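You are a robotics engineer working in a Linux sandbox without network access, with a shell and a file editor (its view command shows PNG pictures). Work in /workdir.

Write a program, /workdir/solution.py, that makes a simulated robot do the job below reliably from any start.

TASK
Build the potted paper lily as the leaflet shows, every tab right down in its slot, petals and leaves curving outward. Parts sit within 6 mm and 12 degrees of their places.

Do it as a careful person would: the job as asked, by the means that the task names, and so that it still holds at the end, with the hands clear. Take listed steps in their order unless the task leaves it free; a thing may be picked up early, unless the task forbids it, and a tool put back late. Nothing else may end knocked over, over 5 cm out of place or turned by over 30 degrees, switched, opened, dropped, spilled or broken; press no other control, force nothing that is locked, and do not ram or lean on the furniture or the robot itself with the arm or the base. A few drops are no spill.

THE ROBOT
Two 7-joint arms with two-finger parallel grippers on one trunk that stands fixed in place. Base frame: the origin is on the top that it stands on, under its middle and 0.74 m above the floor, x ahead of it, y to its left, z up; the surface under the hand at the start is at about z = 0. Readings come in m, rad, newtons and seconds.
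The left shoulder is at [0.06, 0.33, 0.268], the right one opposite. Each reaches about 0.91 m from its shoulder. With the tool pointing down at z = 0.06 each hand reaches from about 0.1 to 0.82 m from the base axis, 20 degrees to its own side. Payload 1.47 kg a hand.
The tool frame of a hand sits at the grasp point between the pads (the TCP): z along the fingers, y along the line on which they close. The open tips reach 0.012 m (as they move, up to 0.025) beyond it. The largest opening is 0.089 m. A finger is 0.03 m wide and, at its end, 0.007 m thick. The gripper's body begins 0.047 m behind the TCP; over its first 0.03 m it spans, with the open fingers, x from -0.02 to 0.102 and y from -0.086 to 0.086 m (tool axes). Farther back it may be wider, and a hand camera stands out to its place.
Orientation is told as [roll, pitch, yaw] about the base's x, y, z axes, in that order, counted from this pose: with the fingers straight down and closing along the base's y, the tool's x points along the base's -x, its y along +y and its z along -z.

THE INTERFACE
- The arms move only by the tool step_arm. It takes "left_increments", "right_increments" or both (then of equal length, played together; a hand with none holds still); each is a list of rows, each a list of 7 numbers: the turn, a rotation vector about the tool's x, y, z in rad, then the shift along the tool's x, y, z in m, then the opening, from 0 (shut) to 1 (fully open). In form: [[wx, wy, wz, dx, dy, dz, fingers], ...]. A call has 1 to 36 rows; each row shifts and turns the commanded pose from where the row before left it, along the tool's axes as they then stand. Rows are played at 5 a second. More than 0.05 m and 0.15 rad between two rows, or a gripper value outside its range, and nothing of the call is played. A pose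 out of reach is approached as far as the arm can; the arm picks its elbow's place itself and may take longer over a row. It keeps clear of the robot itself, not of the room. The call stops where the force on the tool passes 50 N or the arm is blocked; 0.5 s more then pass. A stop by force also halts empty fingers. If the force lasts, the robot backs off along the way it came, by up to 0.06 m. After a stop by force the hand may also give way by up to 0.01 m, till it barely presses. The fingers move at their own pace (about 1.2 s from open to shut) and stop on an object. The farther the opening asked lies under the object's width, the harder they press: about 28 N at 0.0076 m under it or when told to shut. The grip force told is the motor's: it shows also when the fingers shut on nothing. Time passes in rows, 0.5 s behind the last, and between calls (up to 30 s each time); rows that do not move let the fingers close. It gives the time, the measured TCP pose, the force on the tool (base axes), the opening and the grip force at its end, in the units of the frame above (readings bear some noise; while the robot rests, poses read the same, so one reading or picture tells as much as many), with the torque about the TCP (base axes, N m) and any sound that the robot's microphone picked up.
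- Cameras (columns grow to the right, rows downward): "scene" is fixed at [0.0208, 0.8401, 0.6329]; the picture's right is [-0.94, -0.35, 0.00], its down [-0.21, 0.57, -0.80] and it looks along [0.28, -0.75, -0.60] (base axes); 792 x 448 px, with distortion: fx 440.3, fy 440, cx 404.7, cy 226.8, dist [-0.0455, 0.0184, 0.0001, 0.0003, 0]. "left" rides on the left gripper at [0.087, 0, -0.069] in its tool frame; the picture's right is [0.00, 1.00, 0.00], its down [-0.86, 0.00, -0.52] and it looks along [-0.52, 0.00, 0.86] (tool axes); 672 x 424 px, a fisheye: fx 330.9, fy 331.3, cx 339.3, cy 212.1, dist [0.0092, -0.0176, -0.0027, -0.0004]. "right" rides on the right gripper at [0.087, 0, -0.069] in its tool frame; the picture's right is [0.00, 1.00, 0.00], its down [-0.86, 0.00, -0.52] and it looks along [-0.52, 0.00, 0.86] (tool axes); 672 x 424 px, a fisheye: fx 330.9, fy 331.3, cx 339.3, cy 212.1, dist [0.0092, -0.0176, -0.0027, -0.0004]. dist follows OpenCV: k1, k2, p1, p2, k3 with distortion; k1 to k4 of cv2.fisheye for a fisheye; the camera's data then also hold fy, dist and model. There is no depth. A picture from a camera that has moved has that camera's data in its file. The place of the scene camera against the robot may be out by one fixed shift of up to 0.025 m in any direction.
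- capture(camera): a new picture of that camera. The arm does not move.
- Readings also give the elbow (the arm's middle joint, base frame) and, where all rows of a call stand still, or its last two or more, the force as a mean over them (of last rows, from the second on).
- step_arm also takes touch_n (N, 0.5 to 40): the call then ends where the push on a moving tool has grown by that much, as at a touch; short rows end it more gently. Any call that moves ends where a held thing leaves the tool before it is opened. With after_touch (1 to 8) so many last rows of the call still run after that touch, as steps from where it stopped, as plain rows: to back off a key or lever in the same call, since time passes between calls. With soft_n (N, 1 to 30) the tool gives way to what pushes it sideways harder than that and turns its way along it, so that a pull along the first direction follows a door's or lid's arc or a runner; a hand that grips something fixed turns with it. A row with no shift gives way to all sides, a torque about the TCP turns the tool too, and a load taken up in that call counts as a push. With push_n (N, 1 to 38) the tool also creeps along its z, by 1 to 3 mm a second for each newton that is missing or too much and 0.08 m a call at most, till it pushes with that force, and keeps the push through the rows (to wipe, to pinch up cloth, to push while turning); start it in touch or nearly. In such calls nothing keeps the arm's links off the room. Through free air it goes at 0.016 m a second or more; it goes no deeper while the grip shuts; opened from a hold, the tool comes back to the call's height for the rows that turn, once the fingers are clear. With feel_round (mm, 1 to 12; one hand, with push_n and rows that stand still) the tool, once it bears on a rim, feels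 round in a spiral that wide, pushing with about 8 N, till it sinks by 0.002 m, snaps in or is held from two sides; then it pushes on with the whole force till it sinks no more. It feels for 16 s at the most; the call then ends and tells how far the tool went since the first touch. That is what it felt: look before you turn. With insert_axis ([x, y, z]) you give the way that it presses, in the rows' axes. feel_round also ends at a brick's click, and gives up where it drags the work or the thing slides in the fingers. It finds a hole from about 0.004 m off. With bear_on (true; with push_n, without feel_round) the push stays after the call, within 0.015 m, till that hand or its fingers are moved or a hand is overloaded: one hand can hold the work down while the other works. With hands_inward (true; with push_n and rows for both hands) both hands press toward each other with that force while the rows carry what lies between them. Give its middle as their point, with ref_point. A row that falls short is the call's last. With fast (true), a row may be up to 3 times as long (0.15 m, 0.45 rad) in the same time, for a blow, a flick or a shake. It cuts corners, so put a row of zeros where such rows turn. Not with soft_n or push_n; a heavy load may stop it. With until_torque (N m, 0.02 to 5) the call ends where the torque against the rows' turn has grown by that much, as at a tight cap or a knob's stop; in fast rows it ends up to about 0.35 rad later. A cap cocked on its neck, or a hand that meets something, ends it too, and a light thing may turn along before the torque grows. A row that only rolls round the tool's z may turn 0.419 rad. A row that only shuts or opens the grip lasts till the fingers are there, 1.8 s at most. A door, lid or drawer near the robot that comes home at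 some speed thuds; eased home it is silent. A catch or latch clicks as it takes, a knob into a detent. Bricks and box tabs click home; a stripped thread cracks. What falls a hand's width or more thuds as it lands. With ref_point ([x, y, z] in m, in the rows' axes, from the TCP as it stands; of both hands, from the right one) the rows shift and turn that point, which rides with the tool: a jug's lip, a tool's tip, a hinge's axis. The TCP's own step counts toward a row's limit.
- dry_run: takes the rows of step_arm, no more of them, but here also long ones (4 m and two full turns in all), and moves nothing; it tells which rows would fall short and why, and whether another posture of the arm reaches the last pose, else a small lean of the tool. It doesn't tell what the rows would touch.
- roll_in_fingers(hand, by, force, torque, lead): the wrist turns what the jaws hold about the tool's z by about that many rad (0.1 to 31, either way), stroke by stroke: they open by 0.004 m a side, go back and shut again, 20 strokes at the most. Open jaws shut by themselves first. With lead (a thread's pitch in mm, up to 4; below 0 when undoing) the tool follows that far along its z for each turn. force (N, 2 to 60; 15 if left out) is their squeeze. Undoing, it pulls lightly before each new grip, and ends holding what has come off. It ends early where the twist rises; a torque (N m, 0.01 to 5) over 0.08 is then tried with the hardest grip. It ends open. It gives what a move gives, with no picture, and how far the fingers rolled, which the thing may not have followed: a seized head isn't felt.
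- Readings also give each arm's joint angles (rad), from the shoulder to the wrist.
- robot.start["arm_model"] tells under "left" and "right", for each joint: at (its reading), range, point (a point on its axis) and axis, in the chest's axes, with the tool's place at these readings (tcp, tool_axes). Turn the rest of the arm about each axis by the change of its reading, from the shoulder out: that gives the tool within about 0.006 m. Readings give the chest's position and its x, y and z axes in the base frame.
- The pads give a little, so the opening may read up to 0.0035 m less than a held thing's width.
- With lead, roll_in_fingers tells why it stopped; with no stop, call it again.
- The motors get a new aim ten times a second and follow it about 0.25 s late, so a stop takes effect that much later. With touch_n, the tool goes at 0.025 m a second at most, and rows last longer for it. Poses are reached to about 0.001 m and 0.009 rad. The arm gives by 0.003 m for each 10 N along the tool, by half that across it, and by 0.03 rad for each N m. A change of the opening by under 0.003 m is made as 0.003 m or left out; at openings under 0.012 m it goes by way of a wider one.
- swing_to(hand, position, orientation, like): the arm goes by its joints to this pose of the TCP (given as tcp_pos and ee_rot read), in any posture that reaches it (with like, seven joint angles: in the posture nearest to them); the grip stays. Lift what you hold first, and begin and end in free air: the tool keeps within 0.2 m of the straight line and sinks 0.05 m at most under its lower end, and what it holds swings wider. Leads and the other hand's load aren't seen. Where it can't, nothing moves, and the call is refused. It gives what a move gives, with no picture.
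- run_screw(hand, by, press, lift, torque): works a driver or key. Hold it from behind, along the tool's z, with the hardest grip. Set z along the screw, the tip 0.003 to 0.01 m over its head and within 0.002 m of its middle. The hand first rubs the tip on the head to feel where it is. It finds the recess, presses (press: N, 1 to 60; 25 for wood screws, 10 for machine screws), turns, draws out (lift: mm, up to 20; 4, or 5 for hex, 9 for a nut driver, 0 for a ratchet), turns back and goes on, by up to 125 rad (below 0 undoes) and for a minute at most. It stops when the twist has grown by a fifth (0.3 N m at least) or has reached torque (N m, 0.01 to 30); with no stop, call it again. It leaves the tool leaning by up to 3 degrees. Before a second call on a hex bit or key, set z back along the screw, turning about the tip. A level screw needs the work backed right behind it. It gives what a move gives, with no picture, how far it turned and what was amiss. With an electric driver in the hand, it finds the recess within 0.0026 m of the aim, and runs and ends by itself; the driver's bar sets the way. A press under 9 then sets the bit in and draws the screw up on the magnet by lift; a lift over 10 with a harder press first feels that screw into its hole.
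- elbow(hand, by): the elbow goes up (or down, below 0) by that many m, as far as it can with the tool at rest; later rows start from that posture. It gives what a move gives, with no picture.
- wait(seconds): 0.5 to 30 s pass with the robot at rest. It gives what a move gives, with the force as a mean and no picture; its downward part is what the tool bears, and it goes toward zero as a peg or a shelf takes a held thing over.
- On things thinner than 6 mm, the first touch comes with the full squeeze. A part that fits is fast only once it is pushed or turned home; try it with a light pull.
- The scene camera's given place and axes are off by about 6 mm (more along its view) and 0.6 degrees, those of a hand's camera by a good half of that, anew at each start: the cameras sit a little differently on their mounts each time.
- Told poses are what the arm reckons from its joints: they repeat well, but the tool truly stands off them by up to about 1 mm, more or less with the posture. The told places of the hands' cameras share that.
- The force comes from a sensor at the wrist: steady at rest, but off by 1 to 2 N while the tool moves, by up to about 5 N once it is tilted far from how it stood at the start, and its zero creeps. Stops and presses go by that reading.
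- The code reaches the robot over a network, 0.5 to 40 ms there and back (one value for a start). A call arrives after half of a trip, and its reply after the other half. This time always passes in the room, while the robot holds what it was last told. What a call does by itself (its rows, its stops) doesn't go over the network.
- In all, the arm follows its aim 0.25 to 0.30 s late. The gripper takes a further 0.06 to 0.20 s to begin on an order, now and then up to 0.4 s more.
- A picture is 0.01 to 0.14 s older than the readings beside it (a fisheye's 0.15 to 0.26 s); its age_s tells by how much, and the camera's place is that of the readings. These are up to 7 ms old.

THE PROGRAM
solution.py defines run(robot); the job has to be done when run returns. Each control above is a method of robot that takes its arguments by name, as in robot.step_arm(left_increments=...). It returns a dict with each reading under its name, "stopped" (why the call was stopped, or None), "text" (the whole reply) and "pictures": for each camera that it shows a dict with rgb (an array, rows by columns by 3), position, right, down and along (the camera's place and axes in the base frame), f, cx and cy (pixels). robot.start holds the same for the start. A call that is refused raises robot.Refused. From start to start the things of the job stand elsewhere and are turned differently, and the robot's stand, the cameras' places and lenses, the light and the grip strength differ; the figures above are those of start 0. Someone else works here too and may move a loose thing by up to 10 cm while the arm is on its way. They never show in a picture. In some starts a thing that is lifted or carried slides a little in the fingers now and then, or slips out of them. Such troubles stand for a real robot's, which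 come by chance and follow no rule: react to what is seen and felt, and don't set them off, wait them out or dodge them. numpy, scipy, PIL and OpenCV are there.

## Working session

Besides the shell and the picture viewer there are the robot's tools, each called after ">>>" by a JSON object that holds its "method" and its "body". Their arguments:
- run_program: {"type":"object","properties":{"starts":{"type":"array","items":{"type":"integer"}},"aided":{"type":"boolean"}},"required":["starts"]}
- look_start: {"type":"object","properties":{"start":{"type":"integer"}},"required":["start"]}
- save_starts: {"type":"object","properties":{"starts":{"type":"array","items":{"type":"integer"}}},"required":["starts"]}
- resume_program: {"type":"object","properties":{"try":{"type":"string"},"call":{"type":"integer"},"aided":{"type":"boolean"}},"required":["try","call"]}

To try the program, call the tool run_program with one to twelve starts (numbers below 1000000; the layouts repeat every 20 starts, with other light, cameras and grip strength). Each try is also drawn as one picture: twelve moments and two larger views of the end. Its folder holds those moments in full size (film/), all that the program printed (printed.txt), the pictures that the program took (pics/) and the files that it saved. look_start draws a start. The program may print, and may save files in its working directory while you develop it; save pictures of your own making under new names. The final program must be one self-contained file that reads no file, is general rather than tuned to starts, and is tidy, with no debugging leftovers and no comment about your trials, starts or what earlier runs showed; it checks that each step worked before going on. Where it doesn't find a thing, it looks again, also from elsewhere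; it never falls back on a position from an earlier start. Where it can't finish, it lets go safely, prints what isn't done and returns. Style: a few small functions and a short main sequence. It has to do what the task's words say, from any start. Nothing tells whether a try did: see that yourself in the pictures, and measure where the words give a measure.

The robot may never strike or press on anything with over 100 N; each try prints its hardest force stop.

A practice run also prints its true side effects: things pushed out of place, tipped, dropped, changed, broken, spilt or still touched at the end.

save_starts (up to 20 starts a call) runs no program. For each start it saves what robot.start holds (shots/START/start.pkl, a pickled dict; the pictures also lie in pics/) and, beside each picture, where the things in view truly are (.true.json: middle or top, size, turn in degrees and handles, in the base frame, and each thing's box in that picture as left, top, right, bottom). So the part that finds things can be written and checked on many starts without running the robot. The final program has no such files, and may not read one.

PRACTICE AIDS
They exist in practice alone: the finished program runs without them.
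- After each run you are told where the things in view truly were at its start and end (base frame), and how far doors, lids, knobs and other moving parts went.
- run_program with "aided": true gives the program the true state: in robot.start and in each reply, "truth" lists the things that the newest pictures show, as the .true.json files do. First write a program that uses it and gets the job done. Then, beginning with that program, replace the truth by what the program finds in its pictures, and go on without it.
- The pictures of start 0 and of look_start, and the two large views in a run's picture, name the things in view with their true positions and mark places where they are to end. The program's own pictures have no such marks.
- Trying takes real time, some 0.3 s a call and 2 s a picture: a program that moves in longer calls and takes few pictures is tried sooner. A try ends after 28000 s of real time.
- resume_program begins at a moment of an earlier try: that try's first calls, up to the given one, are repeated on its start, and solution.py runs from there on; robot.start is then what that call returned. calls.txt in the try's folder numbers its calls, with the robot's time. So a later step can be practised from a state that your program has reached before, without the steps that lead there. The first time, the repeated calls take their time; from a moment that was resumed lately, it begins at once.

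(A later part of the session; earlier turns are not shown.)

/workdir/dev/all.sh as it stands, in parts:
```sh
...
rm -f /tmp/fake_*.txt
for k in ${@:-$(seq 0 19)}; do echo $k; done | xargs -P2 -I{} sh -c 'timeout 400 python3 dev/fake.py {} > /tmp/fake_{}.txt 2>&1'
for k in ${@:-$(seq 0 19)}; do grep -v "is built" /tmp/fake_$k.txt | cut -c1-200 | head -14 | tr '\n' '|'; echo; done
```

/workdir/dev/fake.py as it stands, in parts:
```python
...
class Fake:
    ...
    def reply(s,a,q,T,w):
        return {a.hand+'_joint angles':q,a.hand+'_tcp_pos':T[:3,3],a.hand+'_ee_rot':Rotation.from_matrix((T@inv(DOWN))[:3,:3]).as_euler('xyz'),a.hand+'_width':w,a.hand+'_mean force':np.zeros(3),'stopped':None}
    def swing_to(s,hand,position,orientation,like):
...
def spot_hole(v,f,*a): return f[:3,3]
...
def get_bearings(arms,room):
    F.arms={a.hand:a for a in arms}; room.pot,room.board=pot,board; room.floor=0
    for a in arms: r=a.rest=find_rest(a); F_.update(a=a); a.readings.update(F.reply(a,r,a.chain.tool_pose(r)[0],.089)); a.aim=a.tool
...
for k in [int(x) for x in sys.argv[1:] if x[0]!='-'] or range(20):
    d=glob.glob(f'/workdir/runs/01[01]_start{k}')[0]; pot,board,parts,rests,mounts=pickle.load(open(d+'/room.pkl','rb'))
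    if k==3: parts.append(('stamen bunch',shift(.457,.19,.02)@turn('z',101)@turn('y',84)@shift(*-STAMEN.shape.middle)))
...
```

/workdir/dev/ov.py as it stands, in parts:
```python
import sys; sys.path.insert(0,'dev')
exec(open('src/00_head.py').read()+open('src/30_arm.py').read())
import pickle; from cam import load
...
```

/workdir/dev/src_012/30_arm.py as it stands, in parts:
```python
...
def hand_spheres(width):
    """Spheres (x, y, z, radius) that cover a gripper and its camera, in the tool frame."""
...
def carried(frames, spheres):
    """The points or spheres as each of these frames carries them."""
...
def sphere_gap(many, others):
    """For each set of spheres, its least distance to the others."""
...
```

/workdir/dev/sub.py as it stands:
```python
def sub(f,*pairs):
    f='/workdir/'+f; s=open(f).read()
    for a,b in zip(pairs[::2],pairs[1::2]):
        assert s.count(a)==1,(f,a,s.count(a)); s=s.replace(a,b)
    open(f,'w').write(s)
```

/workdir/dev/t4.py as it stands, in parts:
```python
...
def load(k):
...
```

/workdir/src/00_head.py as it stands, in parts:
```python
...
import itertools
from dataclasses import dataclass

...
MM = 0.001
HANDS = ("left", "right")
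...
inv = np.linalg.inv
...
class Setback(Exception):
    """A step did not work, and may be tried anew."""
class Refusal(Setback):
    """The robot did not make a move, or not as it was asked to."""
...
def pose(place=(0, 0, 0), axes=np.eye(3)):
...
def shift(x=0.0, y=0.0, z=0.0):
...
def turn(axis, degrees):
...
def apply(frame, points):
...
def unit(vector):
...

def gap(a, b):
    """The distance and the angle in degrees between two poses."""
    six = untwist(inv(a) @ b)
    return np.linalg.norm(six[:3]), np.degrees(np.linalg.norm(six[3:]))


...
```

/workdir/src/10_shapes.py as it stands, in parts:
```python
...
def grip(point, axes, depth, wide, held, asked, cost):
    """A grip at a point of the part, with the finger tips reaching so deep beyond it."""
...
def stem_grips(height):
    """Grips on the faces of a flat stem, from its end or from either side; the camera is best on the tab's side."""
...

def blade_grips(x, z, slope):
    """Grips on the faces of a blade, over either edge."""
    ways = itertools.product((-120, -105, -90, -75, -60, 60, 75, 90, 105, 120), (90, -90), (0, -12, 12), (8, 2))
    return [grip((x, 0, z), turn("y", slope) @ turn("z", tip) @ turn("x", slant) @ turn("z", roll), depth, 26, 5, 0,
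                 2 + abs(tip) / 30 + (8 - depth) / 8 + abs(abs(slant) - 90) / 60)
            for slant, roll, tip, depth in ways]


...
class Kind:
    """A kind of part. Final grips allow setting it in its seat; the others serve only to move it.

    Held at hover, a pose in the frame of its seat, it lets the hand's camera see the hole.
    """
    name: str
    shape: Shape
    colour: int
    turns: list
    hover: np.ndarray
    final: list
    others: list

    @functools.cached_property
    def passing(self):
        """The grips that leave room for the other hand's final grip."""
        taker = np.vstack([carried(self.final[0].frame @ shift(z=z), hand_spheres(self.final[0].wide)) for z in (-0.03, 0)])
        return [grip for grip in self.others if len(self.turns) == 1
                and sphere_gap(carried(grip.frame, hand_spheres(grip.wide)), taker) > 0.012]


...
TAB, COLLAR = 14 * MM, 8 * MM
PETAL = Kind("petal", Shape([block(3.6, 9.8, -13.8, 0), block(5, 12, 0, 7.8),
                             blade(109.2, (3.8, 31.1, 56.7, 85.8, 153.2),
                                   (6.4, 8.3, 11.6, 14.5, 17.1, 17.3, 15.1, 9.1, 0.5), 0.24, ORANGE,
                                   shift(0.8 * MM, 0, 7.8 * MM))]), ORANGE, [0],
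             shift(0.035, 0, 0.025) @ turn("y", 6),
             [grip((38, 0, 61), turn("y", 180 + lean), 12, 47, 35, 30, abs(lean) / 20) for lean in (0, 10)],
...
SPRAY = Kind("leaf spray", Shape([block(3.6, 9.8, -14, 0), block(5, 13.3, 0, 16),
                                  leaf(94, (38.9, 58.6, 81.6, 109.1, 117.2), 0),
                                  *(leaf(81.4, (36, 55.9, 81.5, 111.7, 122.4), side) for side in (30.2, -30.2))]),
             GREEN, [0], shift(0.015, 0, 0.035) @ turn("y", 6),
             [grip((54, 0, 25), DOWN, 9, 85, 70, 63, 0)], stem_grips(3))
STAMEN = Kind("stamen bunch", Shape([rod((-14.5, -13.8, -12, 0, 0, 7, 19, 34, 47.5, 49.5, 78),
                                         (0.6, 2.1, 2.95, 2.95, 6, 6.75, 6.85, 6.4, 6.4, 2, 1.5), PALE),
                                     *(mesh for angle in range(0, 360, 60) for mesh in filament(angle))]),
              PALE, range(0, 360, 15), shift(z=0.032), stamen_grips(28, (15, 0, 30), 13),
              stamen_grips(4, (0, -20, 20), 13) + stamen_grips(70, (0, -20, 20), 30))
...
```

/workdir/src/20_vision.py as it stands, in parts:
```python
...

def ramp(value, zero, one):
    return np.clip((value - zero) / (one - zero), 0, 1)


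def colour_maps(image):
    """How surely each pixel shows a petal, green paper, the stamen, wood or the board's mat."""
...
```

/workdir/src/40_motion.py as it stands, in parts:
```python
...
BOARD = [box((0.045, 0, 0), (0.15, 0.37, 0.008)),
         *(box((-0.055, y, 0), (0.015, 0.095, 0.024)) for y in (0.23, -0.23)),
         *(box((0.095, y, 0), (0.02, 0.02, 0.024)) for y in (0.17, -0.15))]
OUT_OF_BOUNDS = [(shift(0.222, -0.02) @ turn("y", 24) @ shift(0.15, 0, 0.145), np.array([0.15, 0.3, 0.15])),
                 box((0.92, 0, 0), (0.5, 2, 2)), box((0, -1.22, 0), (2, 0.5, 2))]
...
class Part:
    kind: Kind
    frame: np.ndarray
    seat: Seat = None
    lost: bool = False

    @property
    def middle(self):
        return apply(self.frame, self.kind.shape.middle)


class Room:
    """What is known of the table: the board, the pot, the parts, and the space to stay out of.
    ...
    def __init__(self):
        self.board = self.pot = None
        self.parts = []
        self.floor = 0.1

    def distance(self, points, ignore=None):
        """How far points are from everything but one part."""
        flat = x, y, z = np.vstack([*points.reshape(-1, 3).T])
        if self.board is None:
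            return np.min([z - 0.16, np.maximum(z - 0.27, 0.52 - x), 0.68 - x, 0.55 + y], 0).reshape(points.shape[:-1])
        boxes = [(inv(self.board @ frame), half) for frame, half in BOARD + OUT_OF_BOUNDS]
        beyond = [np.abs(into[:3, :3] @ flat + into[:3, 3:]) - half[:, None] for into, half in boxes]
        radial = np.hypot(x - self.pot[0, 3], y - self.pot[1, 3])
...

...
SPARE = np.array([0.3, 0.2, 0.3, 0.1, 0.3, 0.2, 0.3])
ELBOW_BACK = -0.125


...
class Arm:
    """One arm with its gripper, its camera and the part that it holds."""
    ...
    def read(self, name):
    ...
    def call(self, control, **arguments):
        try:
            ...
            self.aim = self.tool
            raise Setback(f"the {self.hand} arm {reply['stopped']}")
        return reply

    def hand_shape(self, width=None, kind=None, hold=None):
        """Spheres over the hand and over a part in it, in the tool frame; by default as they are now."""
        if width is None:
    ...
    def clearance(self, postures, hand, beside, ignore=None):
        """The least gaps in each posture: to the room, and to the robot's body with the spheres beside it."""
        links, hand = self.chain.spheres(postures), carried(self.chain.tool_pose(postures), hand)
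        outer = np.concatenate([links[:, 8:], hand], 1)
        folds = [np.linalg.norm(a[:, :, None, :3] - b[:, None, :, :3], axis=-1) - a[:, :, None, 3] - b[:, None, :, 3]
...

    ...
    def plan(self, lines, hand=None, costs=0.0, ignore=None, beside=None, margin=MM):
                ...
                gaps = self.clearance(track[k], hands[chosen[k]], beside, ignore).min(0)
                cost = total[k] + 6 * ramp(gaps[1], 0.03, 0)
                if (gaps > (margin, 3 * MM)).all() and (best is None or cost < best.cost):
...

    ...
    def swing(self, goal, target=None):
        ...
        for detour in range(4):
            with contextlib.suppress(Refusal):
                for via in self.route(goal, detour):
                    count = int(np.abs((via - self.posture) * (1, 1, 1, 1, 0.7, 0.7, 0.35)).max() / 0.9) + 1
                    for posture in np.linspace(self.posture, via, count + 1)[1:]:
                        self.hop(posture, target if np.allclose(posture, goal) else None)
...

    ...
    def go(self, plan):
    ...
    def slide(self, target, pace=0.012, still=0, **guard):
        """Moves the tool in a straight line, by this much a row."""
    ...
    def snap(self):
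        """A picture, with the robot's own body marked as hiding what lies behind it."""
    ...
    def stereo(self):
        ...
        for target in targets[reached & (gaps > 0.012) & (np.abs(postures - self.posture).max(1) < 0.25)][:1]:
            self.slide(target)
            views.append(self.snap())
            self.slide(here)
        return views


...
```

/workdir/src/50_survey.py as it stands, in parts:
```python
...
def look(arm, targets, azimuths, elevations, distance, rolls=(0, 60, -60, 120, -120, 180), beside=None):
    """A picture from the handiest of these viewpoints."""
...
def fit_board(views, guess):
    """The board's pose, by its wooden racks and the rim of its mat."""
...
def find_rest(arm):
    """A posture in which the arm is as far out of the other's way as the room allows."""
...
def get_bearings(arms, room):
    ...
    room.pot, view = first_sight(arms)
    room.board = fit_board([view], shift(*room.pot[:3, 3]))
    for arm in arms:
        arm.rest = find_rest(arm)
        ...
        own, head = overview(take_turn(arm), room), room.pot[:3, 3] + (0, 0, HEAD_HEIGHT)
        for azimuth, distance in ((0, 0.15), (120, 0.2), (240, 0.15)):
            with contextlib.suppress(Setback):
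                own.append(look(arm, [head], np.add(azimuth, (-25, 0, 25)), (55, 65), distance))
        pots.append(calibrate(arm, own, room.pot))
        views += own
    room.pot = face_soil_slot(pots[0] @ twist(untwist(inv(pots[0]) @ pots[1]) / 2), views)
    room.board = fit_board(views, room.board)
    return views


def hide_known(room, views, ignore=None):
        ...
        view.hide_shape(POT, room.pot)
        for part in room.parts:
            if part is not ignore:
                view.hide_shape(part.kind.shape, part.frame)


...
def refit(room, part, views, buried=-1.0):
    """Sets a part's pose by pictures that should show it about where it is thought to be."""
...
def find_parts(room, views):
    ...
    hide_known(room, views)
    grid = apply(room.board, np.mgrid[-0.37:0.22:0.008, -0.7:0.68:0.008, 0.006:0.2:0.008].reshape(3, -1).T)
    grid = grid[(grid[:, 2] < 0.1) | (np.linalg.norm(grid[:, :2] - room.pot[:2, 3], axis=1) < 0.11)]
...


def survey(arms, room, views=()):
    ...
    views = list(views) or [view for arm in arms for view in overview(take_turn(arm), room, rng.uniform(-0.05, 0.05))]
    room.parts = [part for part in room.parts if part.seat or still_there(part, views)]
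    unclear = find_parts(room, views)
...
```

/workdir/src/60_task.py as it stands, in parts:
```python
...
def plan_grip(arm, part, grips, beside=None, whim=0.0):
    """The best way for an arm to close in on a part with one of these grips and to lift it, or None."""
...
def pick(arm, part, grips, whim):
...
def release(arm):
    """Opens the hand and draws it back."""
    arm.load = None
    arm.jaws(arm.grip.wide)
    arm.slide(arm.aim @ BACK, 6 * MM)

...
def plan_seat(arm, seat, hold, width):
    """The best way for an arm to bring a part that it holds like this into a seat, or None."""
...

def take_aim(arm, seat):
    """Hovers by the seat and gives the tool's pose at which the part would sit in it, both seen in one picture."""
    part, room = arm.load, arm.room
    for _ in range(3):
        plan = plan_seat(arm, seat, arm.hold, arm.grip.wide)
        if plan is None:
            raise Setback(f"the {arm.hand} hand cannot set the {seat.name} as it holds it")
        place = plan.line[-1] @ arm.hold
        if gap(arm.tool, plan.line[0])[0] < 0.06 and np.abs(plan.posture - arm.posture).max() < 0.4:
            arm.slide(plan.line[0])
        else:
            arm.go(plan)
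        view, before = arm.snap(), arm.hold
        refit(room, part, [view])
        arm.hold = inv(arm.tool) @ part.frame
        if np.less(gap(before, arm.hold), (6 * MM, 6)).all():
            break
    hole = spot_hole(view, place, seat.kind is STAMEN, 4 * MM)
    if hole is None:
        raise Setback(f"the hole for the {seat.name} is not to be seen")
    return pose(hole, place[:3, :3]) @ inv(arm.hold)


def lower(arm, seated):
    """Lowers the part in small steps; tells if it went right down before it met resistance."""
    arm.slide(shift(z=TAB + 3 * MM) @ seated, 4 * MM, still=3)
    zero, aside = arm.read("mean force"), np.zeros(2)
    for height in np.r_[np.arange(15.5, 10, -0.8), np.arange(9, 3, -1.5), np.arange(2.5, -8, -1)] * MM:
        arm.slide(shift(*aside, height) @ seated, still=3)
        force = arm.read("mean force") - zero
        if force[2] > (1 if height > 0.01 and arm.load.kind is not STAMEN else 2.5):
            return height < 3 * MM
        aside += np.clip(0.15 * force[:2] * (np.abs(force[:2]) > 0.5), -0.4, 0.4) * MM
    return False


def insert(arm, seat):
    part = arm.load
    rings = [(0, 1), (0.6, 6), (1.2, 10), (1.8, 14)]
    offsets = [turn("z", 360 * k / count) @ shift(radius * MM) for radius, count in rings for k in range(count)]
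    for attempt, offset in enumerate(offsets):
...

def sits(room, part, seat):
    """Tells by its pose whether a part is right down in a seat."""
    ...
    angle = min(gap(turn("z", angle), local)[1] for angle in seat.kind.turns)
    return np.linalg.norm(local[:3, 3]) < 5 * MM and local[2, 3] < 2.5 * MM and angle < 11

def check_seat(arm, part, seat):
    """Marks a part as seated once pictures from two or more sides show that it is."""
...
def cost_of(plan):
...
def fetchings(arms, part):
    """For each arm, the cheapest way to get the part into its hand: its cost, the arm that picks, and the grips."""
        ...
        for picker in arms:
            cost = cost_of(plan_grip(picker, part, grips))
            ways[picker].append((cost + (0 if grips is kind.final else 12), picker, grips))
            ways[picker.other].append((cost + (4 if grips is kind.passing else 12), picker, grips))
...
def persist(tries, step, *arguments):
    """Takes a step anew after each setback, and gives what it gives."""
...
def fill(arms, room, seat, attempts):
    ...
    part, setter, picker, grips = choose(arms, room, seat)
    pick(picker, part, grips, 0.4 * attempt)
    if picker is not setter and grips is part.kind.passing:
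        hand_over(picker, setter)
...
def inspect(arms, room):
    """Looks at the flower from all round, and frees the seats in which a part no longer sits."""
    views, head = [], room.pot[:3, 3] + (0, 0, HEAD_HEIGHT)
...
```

View /workdir/view/a.png

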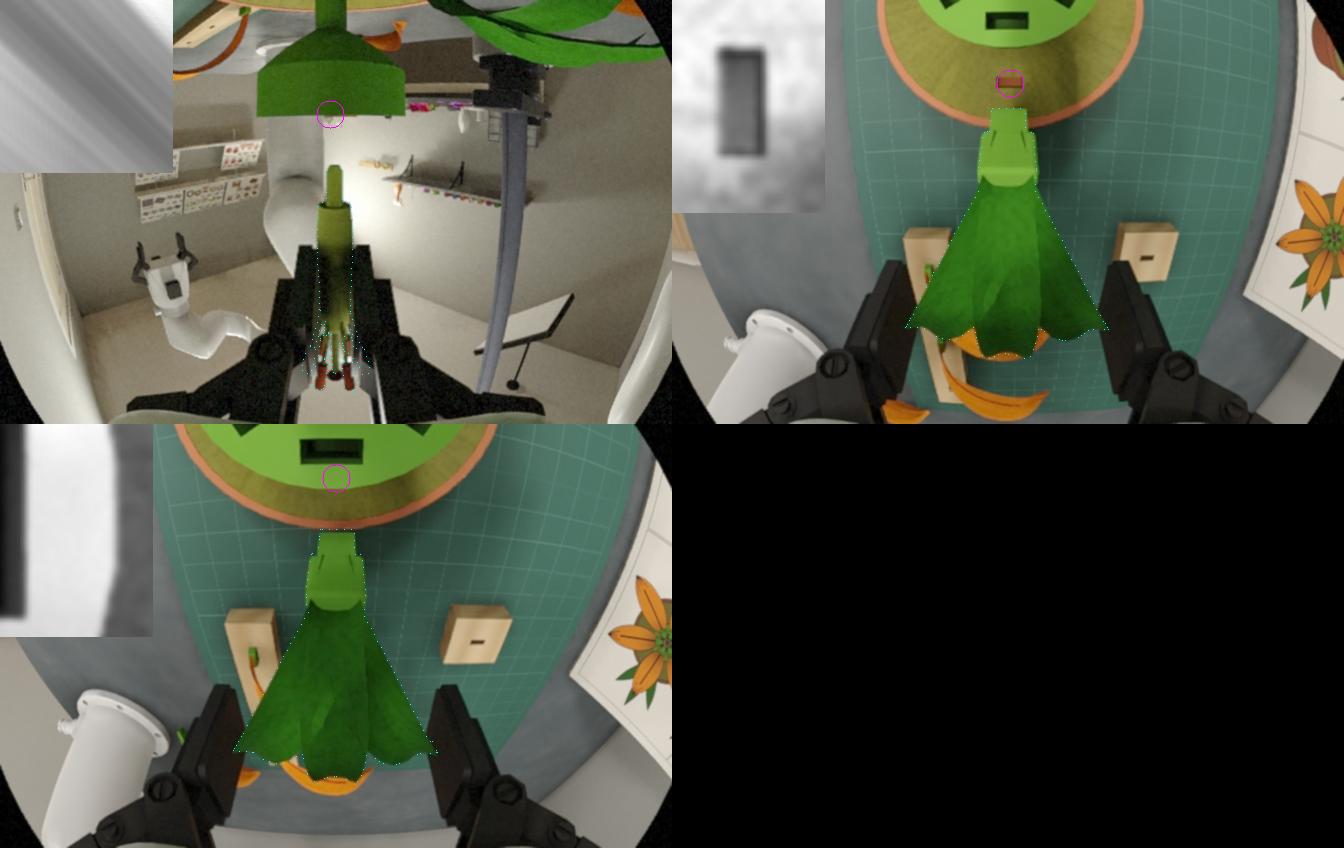

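```bash
cd /workdir && grep -B9 "cannot get at" runs/018_start176/log.txt | grep -v "capture" | cut -c1-170; grep -B7 "cannot get at" runs/018_start89/log.txt | grep -v "capture" | cut -c1-170;  grep -B4 "cannot get at" runs/018_start134/log.txt | grep -v "capture" | cut -c1-170
```

```text
chosen stamen bunch [ 0.406 -0.14   0.022] set right pick right final
92 151.3 step_ r [355.1 -95.6 173.7] q [ 0.34 -0.11  0.02  2.38  0.64  1.16 -0.87] F [-0.13, 0.29, -0.21] w 0.0236 0.1   
93 153.9 swing r [442.1 -61.8 159.4] q [ 0.58  0.33  0.18  1.82 -0.34  1.37  0.74] F [-0.2, 0.4, -0.5] w 0.0236 0.0 dq 0.007  
94 154.9 swing r [ 424.3 -105.4   91.7] q [ 0.55  0.3   0.16  2.08 -0.38  1.13  0.78] F [-0.1, 0.0, -0.2] w 0.0236 0.1 dq 0.007  
97 157.2 step_ r [ 429.5 -127.7  113.9] q [ 0.52  0.22  0.15  2.1  -0.37  1.16  0.71] F [-0.3, 0.2, -0.2] w 0.0236 0.0   
100 159.4 step_ r [ 424.8 -105.4   91.4] q [ 0.55  0.3   0.16  2.07 -0.38  1.14  0.77] F [-0.3, 0.2, -0.2] w 0.0236 0.1   
   refit 5 close_in stamen bunch [0.8  0.81] [0.8 0.8] [0.8  0.81] truth [-0.9  1.6 -0.1  0.4] moved [-0.7 -2.6 -0.1] [ 0.1  0.3 60.3] 
!! SETBACK the right hand cannot get at the stamen bunch
--
chosen stamen bunch [ 0.406 -0.14   0.022] set right pick right final
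122 200.2 step_ r [ 233.2 -145.   315.9] q [ 0.82 -0.85  0.34  2.52 -0.29  1.44  1.61] F [-0.03, 0.31, -0.54] w 0.0176 0.0   
123 201.6 swing r [329.6 -93.8 241.7] q [ 0.69 -0.27  0.24  2.29 -0.34  1.3   1.19] F [-0.5, 0.2, -0.9] w 0.0176 0.1 dq 0.006  
124 203.0 swing r [ 423.8 -104.    89.9] q [ 0.57  0.31  0.14  2.06 -0.39  1.15  0.77] F [0.6, 0.4, -0.3] w 0.0176 0.1 dq 0.013  
127 205.2 step_ r [ 428.5 -125.   114.4] q [ 0.55  0.23  0.13  2.09 -0.39  1.18  0.72] F [0.3, 0.0, -0.3] w 0.0176 0.1   
130 207.5 step_ r [ 423.6 -103.5   90. ] q [ 0.57  0.31  0.15  2.06 -0.39  1.15  0.78] F [-0.1, 0.2, -0.2] w 0.0176 0.0   
   refit 7 close_in stamen bunch [0.82 0.85] [0.82 0.84] [0.82 0.82] truth [-1.   1.9  0.6  1.2] moved [ 1.6  0.3 -0. ] [-0.3  0.6 -0.4] 
!! SETBACK the right hand cannot get at the stamen bunch
424 631.7 swing r [ 376.2 -313.   269.8] q [ 0.19 -0.47 -0.16  2.34  0.    1.36 -2.34] F [0.7, 0.2, -0.3] w 0.0468 0.1 dq 0.018  
425 633.2 swing r [270.3 -89.4 147.1] q [ 0.71 -0.24  0.03  2.52  0.21  1.08 -2.51] F [0.7, -0.1, -0.6] w 0.0468 0.0 dq 0.019  
428 635.5 step_ r [ 272.5 -119.9  158.1] q [ 0.68 -0.32 -0.01  2.56  0.18  1.13 -2.55] F [0.6, -0.2, -0.4] w 0.0468 0.0   
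431 637.8 step_ r [270.1 -89.7 146.8] q [ 0.71 -0.24  0.03  2.52  0.21  1.08 -2.51] F [0.6, -0.1, -0.6] w 0.0468 0.0   
   refit 37 close_in petal [0.97 0.93] truth [ 0.4 -3.7  1.4  0.3] moved [1.7 0.5 1.6] [ 0.1 -0.9  1.1] 
!! SETBACK the right hand cannot get at the petal
357 592.7 step_ r [ 91.  171.6  82.9] q [0.62 0.35 0.82 2.27 0.12 0.47 0.36] F [-0.1, 0.5, 0.5] w 0.0125 0.1   
360 595.0 step_ r [ 65.5 190.8  81.2] q [0.73 0.4  0.76 2.22 0.06 0.46 0.46] F [0.2, 0.4, 0.2] w 0.0125 0.1   
   refit 27 close_in petal [0.82 0.8 ] [0.79 0.8 ] [0.81 0.82] truth [-1.6 -0.8 -0.7 -1.6] moved [-1.4 -2.4  1.1] [-0.6  1.3 -0.2] 
!! SETBACK the right hand cannot get at the petal
```

```bash
cd /workdir && python - <<'E'
import pickle
s=pickle.load(open('runs/018_start24/rec.pkl','rb'))
for t in s['truth']: print({k:v for k,v in t.items() if k!='box' and k!='boxes'})
E
ls runs | head -30; ls runs/018_start24
```

```text
{'name': 'leaf spray', 'centre': [0.36, -0.266, 0.035], 'size': [0.089, 0.073, 0.056], 'yaw': -90.0, 'tilt': 4, 'foot_top_z': [0.005, 0.066]}
{'name': 'stamen bunch', 'centre': [0.367, 0.039, 0.019], 'size': [0.028, 0.032, 0.099], 'yaw': 26.0, 'tilt': 84, 'foot_top_z': [0.0, 0.037]}
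{'name': 'lily petal', 'centre': [0.25, 0.085, 0.048], 'size': [0.082, 0.035, 0.081], 'yaw': 0.0, 'tilt': 4, 'foot_top_z': [0.005, 0.091]}
{'name': 'lily petal', 'centre': [0.25, 0.155, 0.048], 'size': [0.082, 0.035, 0.081], 'yaw': 0.0, 'tilt': 4, 'foot_top_z': [0.005, 0.091]}
{'name': 'lily petal', 'centre': [0.091, 0.198, 0.008], 'size': [0.082, 0.035, 0.081], 'yaw': -6.0, 'tilt': 77, 'foot_top_z': [-0.024, 0.041]}
{'name': 'lily petal', 'centre': [0.145, -0.227, 0.017], 'size': [0.082, 0.035, 0.081], 'yaw': -2.0, 'tilt': 84, 'foot_top_z': [-0.012, 0.046]}
{'name': 'lily petal', 'centre': [0.25, -0.305, 0.048], 'size': [0.082, 0.035, 0.081], 'yaw': 0.0, 'tilt': 4, 'foot_top_z': [0.005, 0.091]}
{'name': 'lily petal', 'centre': [0.255, -0.452, 0.018], 'size': [0.082, 0.035, 0.081], 'yaw': 80.0, 'tilt': 85, 'foot_top_z': [-0.012, 0.048]}
{'name': 'lily leaflet', 'centre': [0.581, -0.064, 0.133], 'size': [0.42, 0.193, 0.265], 'yaw': -89.0, 'tilt': 0, 'foot_top_z': [0.0, 0.265]}
{'name': 'lily pot', 'centre': [0.265, -0.075, 0.065], 'size': [0.112, 0.112, 0.112], 'yaw': -90.0, 'tilt': 0, 'foot_top_z': [0.009, 0.121]}
{'name': 'lily project board', 'centre': [0.31, -0.075, 0.012], 'size': [0.74, 0.3, 0.024], 'yaw': -90.0, 'tilt': 0, 'foot_top_z': [0.0, 0.024]}
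002_start0
003_start0
004_start0
005_start0
006_start0
006_start18
006_start3
007_start0
007_start18
007_start3
008_start0
009_start0
009_start3
010_start1
010_start10
010_start11
010_start2
010_start4
010_start5
010_start6
010_start7
010_start8
010_start9
011_start0
011_start12
011_start13
011_start14
011_start15
011_start16
011_start17
calls.txt
film
film.png
log.txt
pics
printed.txt
rec.pkl
refits.pkl
solution.py
tiles.png
```

View /workdir/start0/pics/000_scene.png

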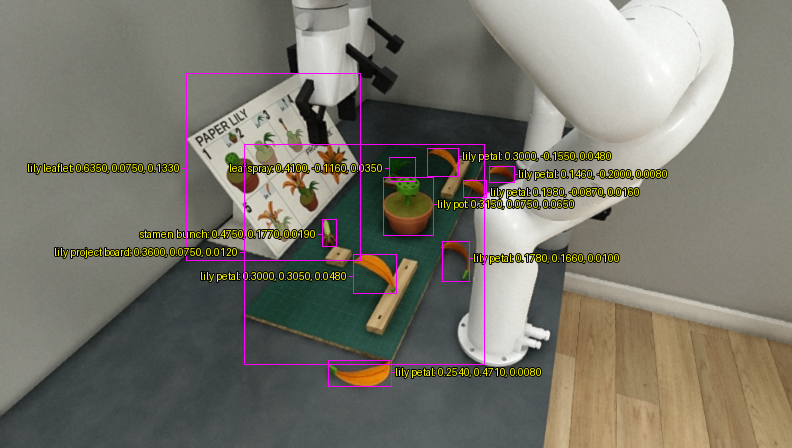

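```bash
cd /workdir && cp -r src dev/src_018 && cd dev && cat > p19.py <<'E'
from sub import sub
sub('src/40_motion.py',
'''            raise Setback(f"the {self.hand} arm {reply['stopped']}")
''','''            raise Setback(f"the {self.hand} arm {reply['stopped']}")
        if "short by" in reply.get("text", ""):
            self.aim = self.tool
            raise Refusal(f"the {self.hand} arm fell short")
''',
'''        """The least gaps in each posture: to the room, and to the robot's body with the spheres beside it."""
''','''        """The least gaps in each posture: to the room, and to the robot's body with the spheres beside it."""
        beside = beside + (beside[:, 3:] > 0.05) * (0, 0, 0, ARM_BERTH)
''',
'ELBOW_BACK = -0.125\n','ELBOW_BACK, ARM_BERTH = -0.125, 0.028\n',
'6 * ramp(gaps[1], 0.03, 0)','8 * ramp(gaps[1], 0.03, 0)',
'''            self.slide(target)
            views.append(self.snap())
''','''            with contextlib.suppress(Refusal):
                self.slide(target)
            views.append(self.snap())
''',
'''    lost: bool = False
''','''    lost: bool = False
    snags: list = field(default_factory=list)
''',
'''        self.board = self.pot = None
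''','''        self.site = self.board = self.pot = None
''',
'''        boxes = [(inv(self.board @ frame), half) for frame, half in BOARD + OUT_OF_BOUNDS]
''','''        boxes = [(inv(base @ frame), half) for base, things in ((self.board, BOARD), (self.site, OUT_OF_BOUNDS))
                 for frame, half in things]
''')
sub('src/00_head.py','import dataclass','import dataclass, field')
sub('src/50_survey.py',
'''    room.board = fit_board([view], shift(*room.pot[:3, 3]))
''','''    room.site = room.board = fit_board([view], shift(*room.pot[:3, 3]))
''',
'''        for azimuth, distance in ((0, 0.15), (120, 0.2), (240, 0.15)):
            with contextlib.suppress(Setback):
                own.append(look(arm, [head], np.add(azimuth, (-25, 0, 25)), (55, 65), distance))
''','''        for azimuth, distance in ((0, 0.15), (90, 0.2), (180, 0.15), (270, 0.2)):
            with contextlib.suppress(Setback):
                own.append(look(arm, [head], np.add(azimuth, (-25, 0, 25)), (55, 65), distance, (0, 20, -20)))
''',
'''    room.board = fit_board(views, room.board)
    return views
''','''    room.site = room.board = fit_board(views, room.board)
    return views


def follow_board(room, views):
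    """If the board has been moved, takes the pot and the parts in it to have gone along."""
    board = fit_board(views, room.board)
    if np.greater(gap(board, room.board), (0.01, 2)).any():
        moved = board @ inv(room.board)
        room.board, room.pot = board, moved @ room.pot
        for part in room.parts:
            part.frame = moved @ part.frame if part.seat else part.frame
''',
'''    room.parts = [part for part in room.parts if part.seat or''','''    follow_board(room, views)
    room.parts = [part for part in room.parts if part.seat or''',
'grid = apply(room.board,','grid = apply(room.site,')
s=open('/workdir/src/60_task.py').read()
a=s.index('def take_aim'); b=s.index('def sits')
s=s[:a]+'''def take_aim(arm, seat):
    """Hovers by the seat and gives the tool's pose at which the part would sit in it.

    Where one picture shows both the part and the hole, the camera's own errors cancel.
    """
    part, room = arm.load, arm.room
    for _ in range(3):
        plan = plan_seat(arm, seat, arm.hold, arm.grip.wide)
        if plan is None:
            raise Setback(f"the {arm.hand} hand cannot set the {seat.name} as it holds it")
        place = plan.line[-1] @ arm.hold
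        if gap(arm.tool, plan.line[0])[0] < 0.06 and np.abs(plan.posture - arm.posture).max() < 0.4:
            arm.slide(plan.line[0])
        else:
            arm.go(plan)
        view, before = arm.snap(), arm.hold
        refit(room, part, [view])
        arm.hold = inv(arm.tool) @ part.frame
        if np.less(gap(before, arm.hold), (6 * MM, 6)).all():
            break
    hole = spot_hole(view, place, seat.kind is STAMEN, 4 * MM)
    return (place if hole is None else pose(hole, place[:3, :3])) @ inv(arm.hold)


def lower(arm, seated):
    """Feels the part down its hole, giving way sideways where it rubs; tells if it went right down."""
    arm.slide(shift(z=TAB + 3 * MM) @ seated, 4 * MM, still=3)
    zero, place, rubs = arm.read("mean force"), np.array([0, 0, TAB + 1.5 * MM]), 0
    while rubs < 7:
        arm.slide(shift(*place) @ seated, still=3)
        force = arm.read("mean force") - zero
        if place[2] < -8 * MM:
            raise Setback(f"the {arm.load.kind.name} meets nothing")
        if place[2] < 3 * MM:
            if force[2] > 2.6:
                return True
            place += np.r_[np.clip(0.15 * force[:2], -0.3, 0.3), -1] * MM
        elif force[2] > arm.load.kind.rub:
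            rubs += 1
            place += np.r_[np.clip(0.45 * force[:2], -0.45, 0.45), -0.3 * (force[2] < 2 * arm.load.kind.rub)] * MM
        else:
            place += np.r_[0.2 * force[:2] * (np.abs(force[:2]) > 0.5), -0.8 if place[2] > 9.5 * MM else -1.5] * MM
    return False


def insert(arm, seat):
    part = arm.load
    for radius, angle in [(0, 0), (0, 0), *((0.9, a) for a in (0, 180, 90, 270)), *((1.8, a) for a in range(0, 360, 60))]:
        seated = shift(*(turn("z", angle) @ shift(radius * MM))[:3, 3]) @ take_aim(arm, seat)
        arm.slide(shift(z=0.025) @ seated)
        try:
            if lower(arm, seated):
                break
        except Setback:
            arm.slide(shift(z=0.033) @ arm.aim, 3 * MM)
            raise
        arm.slide(shift(z=0.025 + seated[2, 3] - arm.aim[2, 3]) @ arm.aim, 3 * MM)
    else:
        raise Setback(f"the {seat.name} does not go in")
    release(arm)
    check_seat(arm, part, seat)


'''+s[b:]
open('/workdir/src/60_task.py','w').write(s)
sub('src/60_task.py',
'np.linalg.norm(local[:3, 3]) < 5 * MM and local[2, 3] < 2.5 * MM and angle < 11','np.linalg.norm(local[:3, 3]) < 6 * MM and local[2, 3] < 4 * MM and angle < 11',
'''            cost = cost_of(plan_grip(picker, part, grips))
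''','''            cost = cost_of(plan_grip(picker, part, grips)) + 5 * part.snags.count((picker, grips))
''',
'''        arm.load = None
        with contextlib.suppress(Setback):
            persist(2, arm.park)''','''        elif arm.load:
            arm.load.lost, arm.load = True, None
        with contextlib.suppress(Setback):
            persist(2, arm.park)''',
'''    pick(picker, part, grips, 0.4 * attempt)
''','''    part.snags.append((picker, grips))
    pick(picker, part, grips, 0.4 * attempt)
''',
'''    """Looks at the flower from all round, and frees the seats in which a part no longer sits."""''',
'''    """Looks at the flower from all round and frees the seats that have lost their part; petals hide the stamen."""''',
'''    for part in room.parts:
        with contextlib.suppress(Setback):
            refit(room, part, views, COLLAR)
''','''    for part in (part for part in room.parts if part.seat and part.kind is not STAMEN and len(views) > 1):
        with contextlib.suppress(Setback):
            refit(room, part, views, COLLAR)
''')
sub('src/10_shapes.py',
'''    Held at hover, a pose in the frame of its seat, it lets the hand's camera see the hole.
''','''    Held at hover, a pose in the frame of its seat, it lets the hand's camera see the hole.
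    A force over rub (N) on its way down means that its tab has met the hole's rim.
''',
'''    hover: np.ndarray
''','''    hover: np.ndarray
    rub: float
''',
'shift(0.035, 0, 0.025) @ turn("y", 6),','shift(0.035, 0, 0.025) @ turn("y", 6), 0.8,',
'shift(0.015, 0, 0.035) @ turn("y", 6),','shift(0.015, 0, 0.035) @ turn("y", 6), 0.55,',
'shift(z=0.032), stamen_grips','shift(z=0.032), 1.3, stamen_grips',
'stem_grips(3))','stem_grips(3) + stem_edge_grips())',
'''def blade_grips(''','''def stem_edge_grips():
    """Grips on the edges of the leaf spray's stem, from behind it, from its end or from under the leaves."""
    ways = itertools.product(range(-45, 151, 15), (180, 0), (3, 8), (4, 2))
    return [grip((0, 0, height), turn("y", slant) @ turn("z", roll), depth, 24, 13.3, 5, 1 + (4 - depth) / 4)
            for slant, roll, height, depth in ways]


def blade_grips(''')
E
python p19.py && cat > t35.py <<'E'
from lib import *
print(len(SPRAY.others),len(SPRAY.passing),len(PETAL.others),len(PETAL.passing))
cloud=np.c_[SPRAY.shape.cloud,np.zeros(len(SPRAY.shape.cloud))]
taker = np.vstack([carried(SPRAY.final[0].frame @ shift(z=z), hand_spheres(SPRAY.final[0].wide)) for z in (-0.03, 0)])
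leaves=cloud[cloud[:,2]>.0165]
for g,(sl,ro,h,d) in zip(stem_edge_grips(),itertools.product(range(-45, 151, 15), (180, 0), (3, 8), (4, 2))):
    if d==4: print(sl,ro,h,'open %.1f shut %.1f taker %.0f'%(min(sphere_gap(carried(g.frame@shift(z=z),hand_spheres(g.wide)),leaves) for z in (0,-.01,-.02,-.04))*1000,sphere_gap(carried(g.frame,hand_spheres(g.held)),leaves)*1000,1000*sphere_gap(carried(g.frame,hand_spheres(g.wide)),taker)),end=' | ' if h==3 or ro else '\n')
G=stem_grips(3); print(np.sort([min(sphere_gap(carried(g.frame@shift(z=z),hand_spheres(g.wide)),leaves) for z in (0,-.01,-.02,-.04))*1000 for g in G])[::30].round(1))
E
python t35.py
```

```text
472 364 720 406
-45 180 3 open 8.8 shut 4.9 taker 33 | -45 180 8 open 6.2 shut 2.7 taker 30 | -45 0 3 open 8.8 shut 4.9 taker 33 | -45 0 8 open 6.2 shut 2.7 taker 30
-30 180 3 open 11.3 shut 8.6 taker 37 | -30 180 8 open 8.8 shut 5.5 taker 34 | -30 0 3 open 11.3 shut 8.6 taker 37 | -30 0 8 open 8.8 shut 5.5 taker 34
-15 180 3 open 12.7 shut 10.3 taker 36 | -15 180 8 open 9.4 shut 5.6 taker 35 | -15 0 3 open 12.7 shut 10.3 taker 36 | -15 0 8 open 9.4 shut 5.6 taker 35
0 180 3 open 12.5 shut 10.0 taker 36 | 0 180 8 open 9.2 shut 5.4 taker 35 | 0 0 3 open 12.5 shut 10.0 taker 36 | 0 0 8 open 9.2 shut 5.4 taker 35
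15 180 3 open 12.6 shut 10.2 taker 38 | 15 180 8 open 9.3 shut 5.5 taker 36 | 15 0 3 open 12.6 shut 10.2 taker 38 | 15 0 8 open 9.3 shut 5.5 taker 36
30 180 3 open 12.6 shut 9.0 taker 40 | 30 180 8 open 9.6 shut 5.5 taker 38 | 30 0 3 open 12.6 shut 9.0 taker 40 | 30 0 8 open 9.6 shut 5.5 taker 38
45 180 3 open 9.6 shut 6.7 taker 43 | 45 180 8 open 8.8 shut 4.6 taker 40 | 45 0 3 open 9.6 shut 6.7 taker 43 | 45 0 8 open 8.8 shut 4.6 taker 40
60 180 3 open 7.4 shut 3.0 taker 45 | 60 180 8 open 6.7 shut 2.8 taker 44 | 60 0 3 open 7.4 shut 3.0 taker 45 | 60 0 8 open 6.7 shut 2.8 taker 44
75 180 3 open 6.2 shut 2.1 taker 46 | 75 180 8 open 4.1 shut 1.1 taker 44 | 75 0 3 open 6.2 shut 2.1 taker 46 | 75 0 8 open 4.1 shut 1.1 taker 44
90 180 3 open 7.0 shut 2.4 taker 19 | 90 180 8 open 4.0 shut 0.6 taker 18 | 90 0 3 open 7.0 shut 2.4 taker 42 | 90 0 8 open 4.0 shut 0.6 taker 42
105 180 3 open 6.2 shut 2.5 taker -10 | 105 180 8 open 5.0 shut 0.6 taker -9 | 105 0 3 open 6.2 shut 2.5 taker 34 | 105 0 8 open 5.0 shut 0.6 taker 31
120 180 3 open 5.8 shut 2.1 taker -34 | 120 180 8 open 3.2 shut -0.2 taker -38 | 120 0 3 open 5.8 shut 2.1 taker 5 | 120 0 8 open 3.2 shut -0.2 taker 2
135 180 3 open 4.4 shut 0.8 taker -34 | 135 180 8 open 3.2 shut -1.3 taker -30 | 135 0 3 open 4.4 shut 0.8 taker -25 | 135 0 8 open 3.2 shut -1.3 taker -27
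150 180 3 open 2.9 shut -1.0 taker -37 | 150 180 8 open 0.9 shut -1.0 taker -40 | 150 0 3 open 2.9 shut -1.0 taker -41 | 150 0 8 open 0.9 shut -1.0 taker -44
[ 3.1  4.3  4.6  5.2  5.5  6.   6.5  7.3  9.2 10.9 12.1 13.5]
```

```bash
cd /workdir/dev && python - <<'E'
from sub import sub
sub('src/10_shapes.py','range(-45, 151, 15), (180, 0), (3, 8)','range(-45, 136, 15), (180, 0), (3, 8)')
sub('dev/fake.py','room.pot,room.board=pot,board;','room.pot,room.board=pot,board; room.site=board;')
E
cat > t36.py <<'E'
# can a dropped part be fetched?
import warnings; warnings.simplefilter('ignore')
from lib import *
from scipy.spatial import ConvexHull
def stable(kind):
    S=kind.shape; a,b,c=S.vertices[S.faces].swapaxes(0,1); vol=np.einsum('ij,ij->i',a,np.cross(b,c))/6; com=((a+b+c)/4*vol[:,None]).sum(0)/vol.sum()
    V=S.vertices; out=[]; r=np.random.default_rng(1)
    for _ in range(60):
        u=unit(r.normal(size=3))
        for s in np.geomspace(.15,.005,40):
            U=unit(u+np.vstack([np.zeros(3),r.normal(0,s,(30,3))])); u=U[((com-V)@U.T).max(0).argmin()]
        for o in out:
            if o[0]@u>.97: o[1]+=1; break
        else: out.append([u,1])
    return out
class Rb: pass
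kind={'s':SPRAY,'p':PETAL,'t':STAMEN}[sys.argv[1]]; r=np.random.default_rng(2)
P=stable(kind); print([(u.round(2),n) for u,n in P])
res={}
for trial in range(int(sys.argv[2])):
    k=int(r.choice([1,2,4,5,6,7,8,9,12,13,15,16]))
    d=glob.glob(f'/workdir/runs/01[01]_start{k}')[0]; pot,board,parts,rests,mounts=pickle.load(open(d+'/room.pkl','rb'))
    rb=Rb(); rb.start=pickle.load(open(d+'/rec.pkl','rb')); rd=dict(rb.start); room=Room(); room.pot,room.board,room.site,room.floor=pot,board,board,0
    K={q.name:q for q in (PETAL,SPRAY,STAMEN)}; room.parts=[Part(K[n],f) for n,f in parts if K[n] is not kind or r.random()<.4]
    arms=l,rr=[Arm(rb,rd,room,h) for h in HANDS]; l.other,rr.other=rr,l
    for a in arms: a.rest=find_rest(a); rd[a.hand+'_joint angles']=a.rest
    j=trial%min(len(P),4); u=sorted(P,key=lambda p:-p[1])[j][0]
    while True:
        R=turn('z',r.uniform(0,360))@pose(axes=Rotation.align_vectors([[0,0,1]],[u])[0].as_matrix())
        xy=pot[:2,3]+r.uniform((-.15,-.25),(.15,.25)); f=shift(*xy)@R@shift(*-kind.shape.middle); c=apply(f,kind.shape.cloud)
        on=abs(apply(inv(board),np.r_[xy,0])[0]-.045)<.15; f=shift(z=.008*on-c[:,2].min())@f; c=apply(f,kind.shape.cloud)
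        if room.distance(c).min()>-.001: break
    p=Part(kind,f); room.parts.append(p); w=fetchings(arms,p); best=min(x[0] for x in w.values())
    res.setdefault(tuple(u.round(1)),[]).append(round(best))
for k,v in res.items(): print(np.array(k),v)
E
export OMP_NUM_THREADS=1; (timeout 560 python t36.py s 40 > /tmp/a.txt 2>&1 &) ; timeout 560 python t36.py p 40; sleep 20; cat /tmp/a.txt
```

```text
[(array([-0.47,  0.  , -0.88]), 60)]
[-0.5  0.  -0.9] [5, 5, 4, 4, 4, 5, 4, 5, 5, 4, 5, 4, 5, 5, 4, 4, 4, 4, 4, 4, 4, 4, 4, 4, 5, 4, 5, 5, 4, 5, 4, 4, 6, 4, 4, 4, 4, 8, 4, 5]
[(array([0.74, 0.  , 0.67]), 60)]
[0.7 0.  0.7] [1000, 1000, 1000, 1, 1, 1, 3, 1000, 1000, 1000, 1000, 1000, 1000, 1000, 1000, 1000, 8, 4, 1, 1000, 1, 1000, 4, 1000, 1000, 1000, 1000, 1, 1000, 1000, 1000, 4, 1000, 1000, 1000, 1000, 2, 1000, 1000, 1000]
```

```bash
cd /workdir/dev && python - <<'E'
s=open('t36.py').read()
s=s.replace("P=stable(kind); print([(u.round(2),n) for u,n in P])","P=[(unit(u),1) for u in {'s':[(-.45,0.05,.89),(.5,0,-.86),(.8,0,-.6),(-.45,.87,.15)],'p':[(-.17,.96,.22),(-.62,0,.78),(.8,0,-.6),(.95,0,-.3)],'t':[(1,0,.1),(0,1,.1)]}[sys.argv[1]]]")
open('t36.py','w').write(s)
E
export OMP_NUM_THREADS=1; (timeout 560 python t36.py s 60 > /tmp/a.txt 2>&1 &) ; timeout 560 python t36.py p 60;  timeout 300 python t36.py t 30; cat /tmp/a.txt
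```

```text
[-0.2  1.   0.2] [6, 6, 6, 16, 6, 15, 16, 15, 6, 8, 6, 17, 6, 5, 6]
[-0.6  0.   0.8] [1, 8, 17, 1000, 3, 3, 1000, 1, 22, 0, 2, 0, 17, 1000, 24]
[ 0.8  0.  -0.6] [7, 7, 1000, 6, 1000, 1000, 7, 12, 6, 6, 6, 8, 1000, 1000, 1000]
[ 1.   0.  -0.3] [16, 1000, 1000, 1000, 15, 1000, 15, 1000, 22, 1000, 17, 16, 1000, 1000, 20]
[1.  0.  0.1] [16, 13, 1000, 2, 3, 1, 3, 1, 3, 3, 1, 1000, 3, 1, 13]
[0.  1.  0.1] [4, 3, 3, 8, 3, 15, 16, 12, 3, 2, 2, 3, 5, 2, 1000]
[-0.5  0.1  0.9] [1000, 6, 1000, 14, 1000, 1000, 7, 14, 14, 14, 1000, 1000, 14, 6, 14]
[ 0.5  0.  -0.9] [5, 9, 7, 11, 5, 5, 5, 1000, 5, 1000, 5, 1000, 5, 1000, 5]
[ 0.8  0.  -0.6] [1000, 1000, 6, 1000, 6, 6, 1000, 1000, 1000, 6, 1000, 1000, 6, 6, 6]
[-0.5  0.9  0.2] [5, 1000, 4, 5, 5, 5, 1000, 5, 5, 6, 11, 5, 6, 5, 1000]
```

```bash
cd /workdir/dev && python - <<'E'
from sub import sub
sub('src/10_shapes.py','range(-45, 136, 15), (180, 0), (3, 8), (4, 2))','range(-45, 166, 15), (180, 0), (3, 8), (4, 2))',
'''    return [grip((0, 0, height), turn("y", slant) @ turn("z", roll), depth, 24, 13.3, 5, 1 + (4 - depth) / 4)
            for''','''    return [grip((0, 0, height), turn("y", slant) @ shift(9 * MM * ramp(slant, 105, 165)) @ turn("z", roll), depth,
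                 24, 13.3, 5, 1.5 + (4 - depth) / 4)
            for''')
E
sed -i 's/range(-45, 151, 15)/range(-45, 166, 15)/' t35.py; python t35.py | tail -7; export OMP_NUM_THREADS=1; timeout 500 python t36.py s 60
```

```text
Traceback (most recent call last):
  File "/workdir/dev/t35.py", line 1, in <module>
    from lib import *
  File "/workdir/dev/lib.py", line 2, in <module>
    for f in sorted(glob.glob('/workdir/src/*.py')): exec(compile(open(f).read(),f,'exec'))
                                                     ~~~~^^^^^^^^^^^^^^^^^^^^^^^^^^^^^^^^^^
  File "/workdir/src/10_shapes.py", line 159, in <module>
    [grip((54, 0, 25), DOWN, 9, 85, 70, 63, 0)], stem_grips(3) + stem_edge_grips())
                                                                 ~~~~~~~~~~~~~~~^^
  File "/workdir/src/10_shapes.py", line 87, in stem_edge_grips
    return [grip((0, 0, height), turn("y", slant) @ shift(9 * MM * ramp(slant, 105, 165)) @ turn("z", roll), depth,
                                                                   ^^^^
NameError: name 'ramp' is not defined
Traceback (most recent call last):
  File "/workdir/dev/t36.py", line 3, in <module>
    from lib import *
  File "/workdir/dev/lib.py", line 2, in <module>
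    for f in sorted(glob.glob('/workdir/src/*.py')): exec(compile(open(f).read(),f,'exec'))
                                                     ~~~~^^^^^^^^^^^^^^^^^^^^^^^^^^^^^^^^^^
  File "/workdir/src/10_shapes.py", line 159, in <module>
    [grip((54, 0, 25), DOWN, 9, 85, 70, 63, 0)], stem_grips(3) + stem_edge_grips())
                                                                 ~~~~~~~~~~~~~~~^^
  File "/workdir/src/10_shapes.py", line 87, in stem_edge_grips
    return [grip((0, 0, height), turn("y", slant) @ shift(9 * MM * ramp(slant, 105, 165)) @ turn("z", roll), depth,
                                                                   ^^^^
NameError: name 'ramp' is not defined
```

```bash
cd /workdir/dev && python - <<'E'
from sub import sub
sub('src/20_vision.py','''def ramp(value, zero, one):
    return np.clip((value - zero) / (one - zero), 0, 1)


''','')
sub('src/00_head.py','''def gap(a, b):''','''def ramp(value, zero, one):
    return np.clip((value - zero) / (one - zero), 0, 1)


def gap(a, b):''')
E
python t35.py | tail -6; export OMP_NUM_THREADS=1; timeout 500 python t36.py s 60
```

```text
105 180 3 open 6.2 shut 2.5 taker -10 | 105 180 8 open 5.0 shut 0.6 taker -9 | 105 0 3 open 6.2 shut 2.5 taker 34 | 105 0 8 open 5.0 shut 0.6 taker 31
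120 180 3 open 6.9 shut 2.9 taker -31 | 120 180 8 open 4.2 shut 1.0 taker -36 | 120 0 3 open 6.9 shut 2.9 taker 7 | 120 0 8 open 4.2 shut 1.0 taker 4
135 180 3 open 6.7 shut 2.5 taker -29 | 135 180 8 open 5.3 shut 1.0 taker -30 | 135 0 3 open 6.7 shut 2.5 taker -21 | 135 0 8 open 5.3 shut 1.0 taker -23
150 180 3 open 5.1 shut 2.8 taker -30 | 150 180 8 open 4.5 shut 0.5 taker -34 | 150 0 3 open 5.1 shut 2.8 taker -41 | 150 0 8 open 4.5 shut 0.5 taker -39
165 180 3 open 4.9 shut 1.2 taker -59 | 165 180 8 open 3.0 shut 0.6 taker -61 | 165 0 3 open 4.9 shut 1.2 taker -59 | 165 0 8 open 3.0 shut 0.6 taker -61
[ 3.1  4.3  4.6  5.2  5.5  6.   6.5  7.3  9.2 10.9 12.1 13.5]
[-0.5  0.1  0.9] [1000, 7, 1000, 14, 24, 1000, 8, 14, 14, 14, 14, 1000, 14, 6, 14]
[ 0.5  0.  -0.9] [5, 9, 7, 11, 5, 5, 5, 1000, 5, 1000, 5, 1000, 6, 1000, 5]
[ 0.8  0.  -0.6] [1000, 1000, 6, 1000, 6, 6, 1000, 1000, 1000, 7, 1000, 1000, 6, 7, 7]
[-0.5  0.9  0.2] [5, 1000, 4, 5, 5, 6, 1000, 5, 5, 7, 11, 5, 5, 5, 1000]
```

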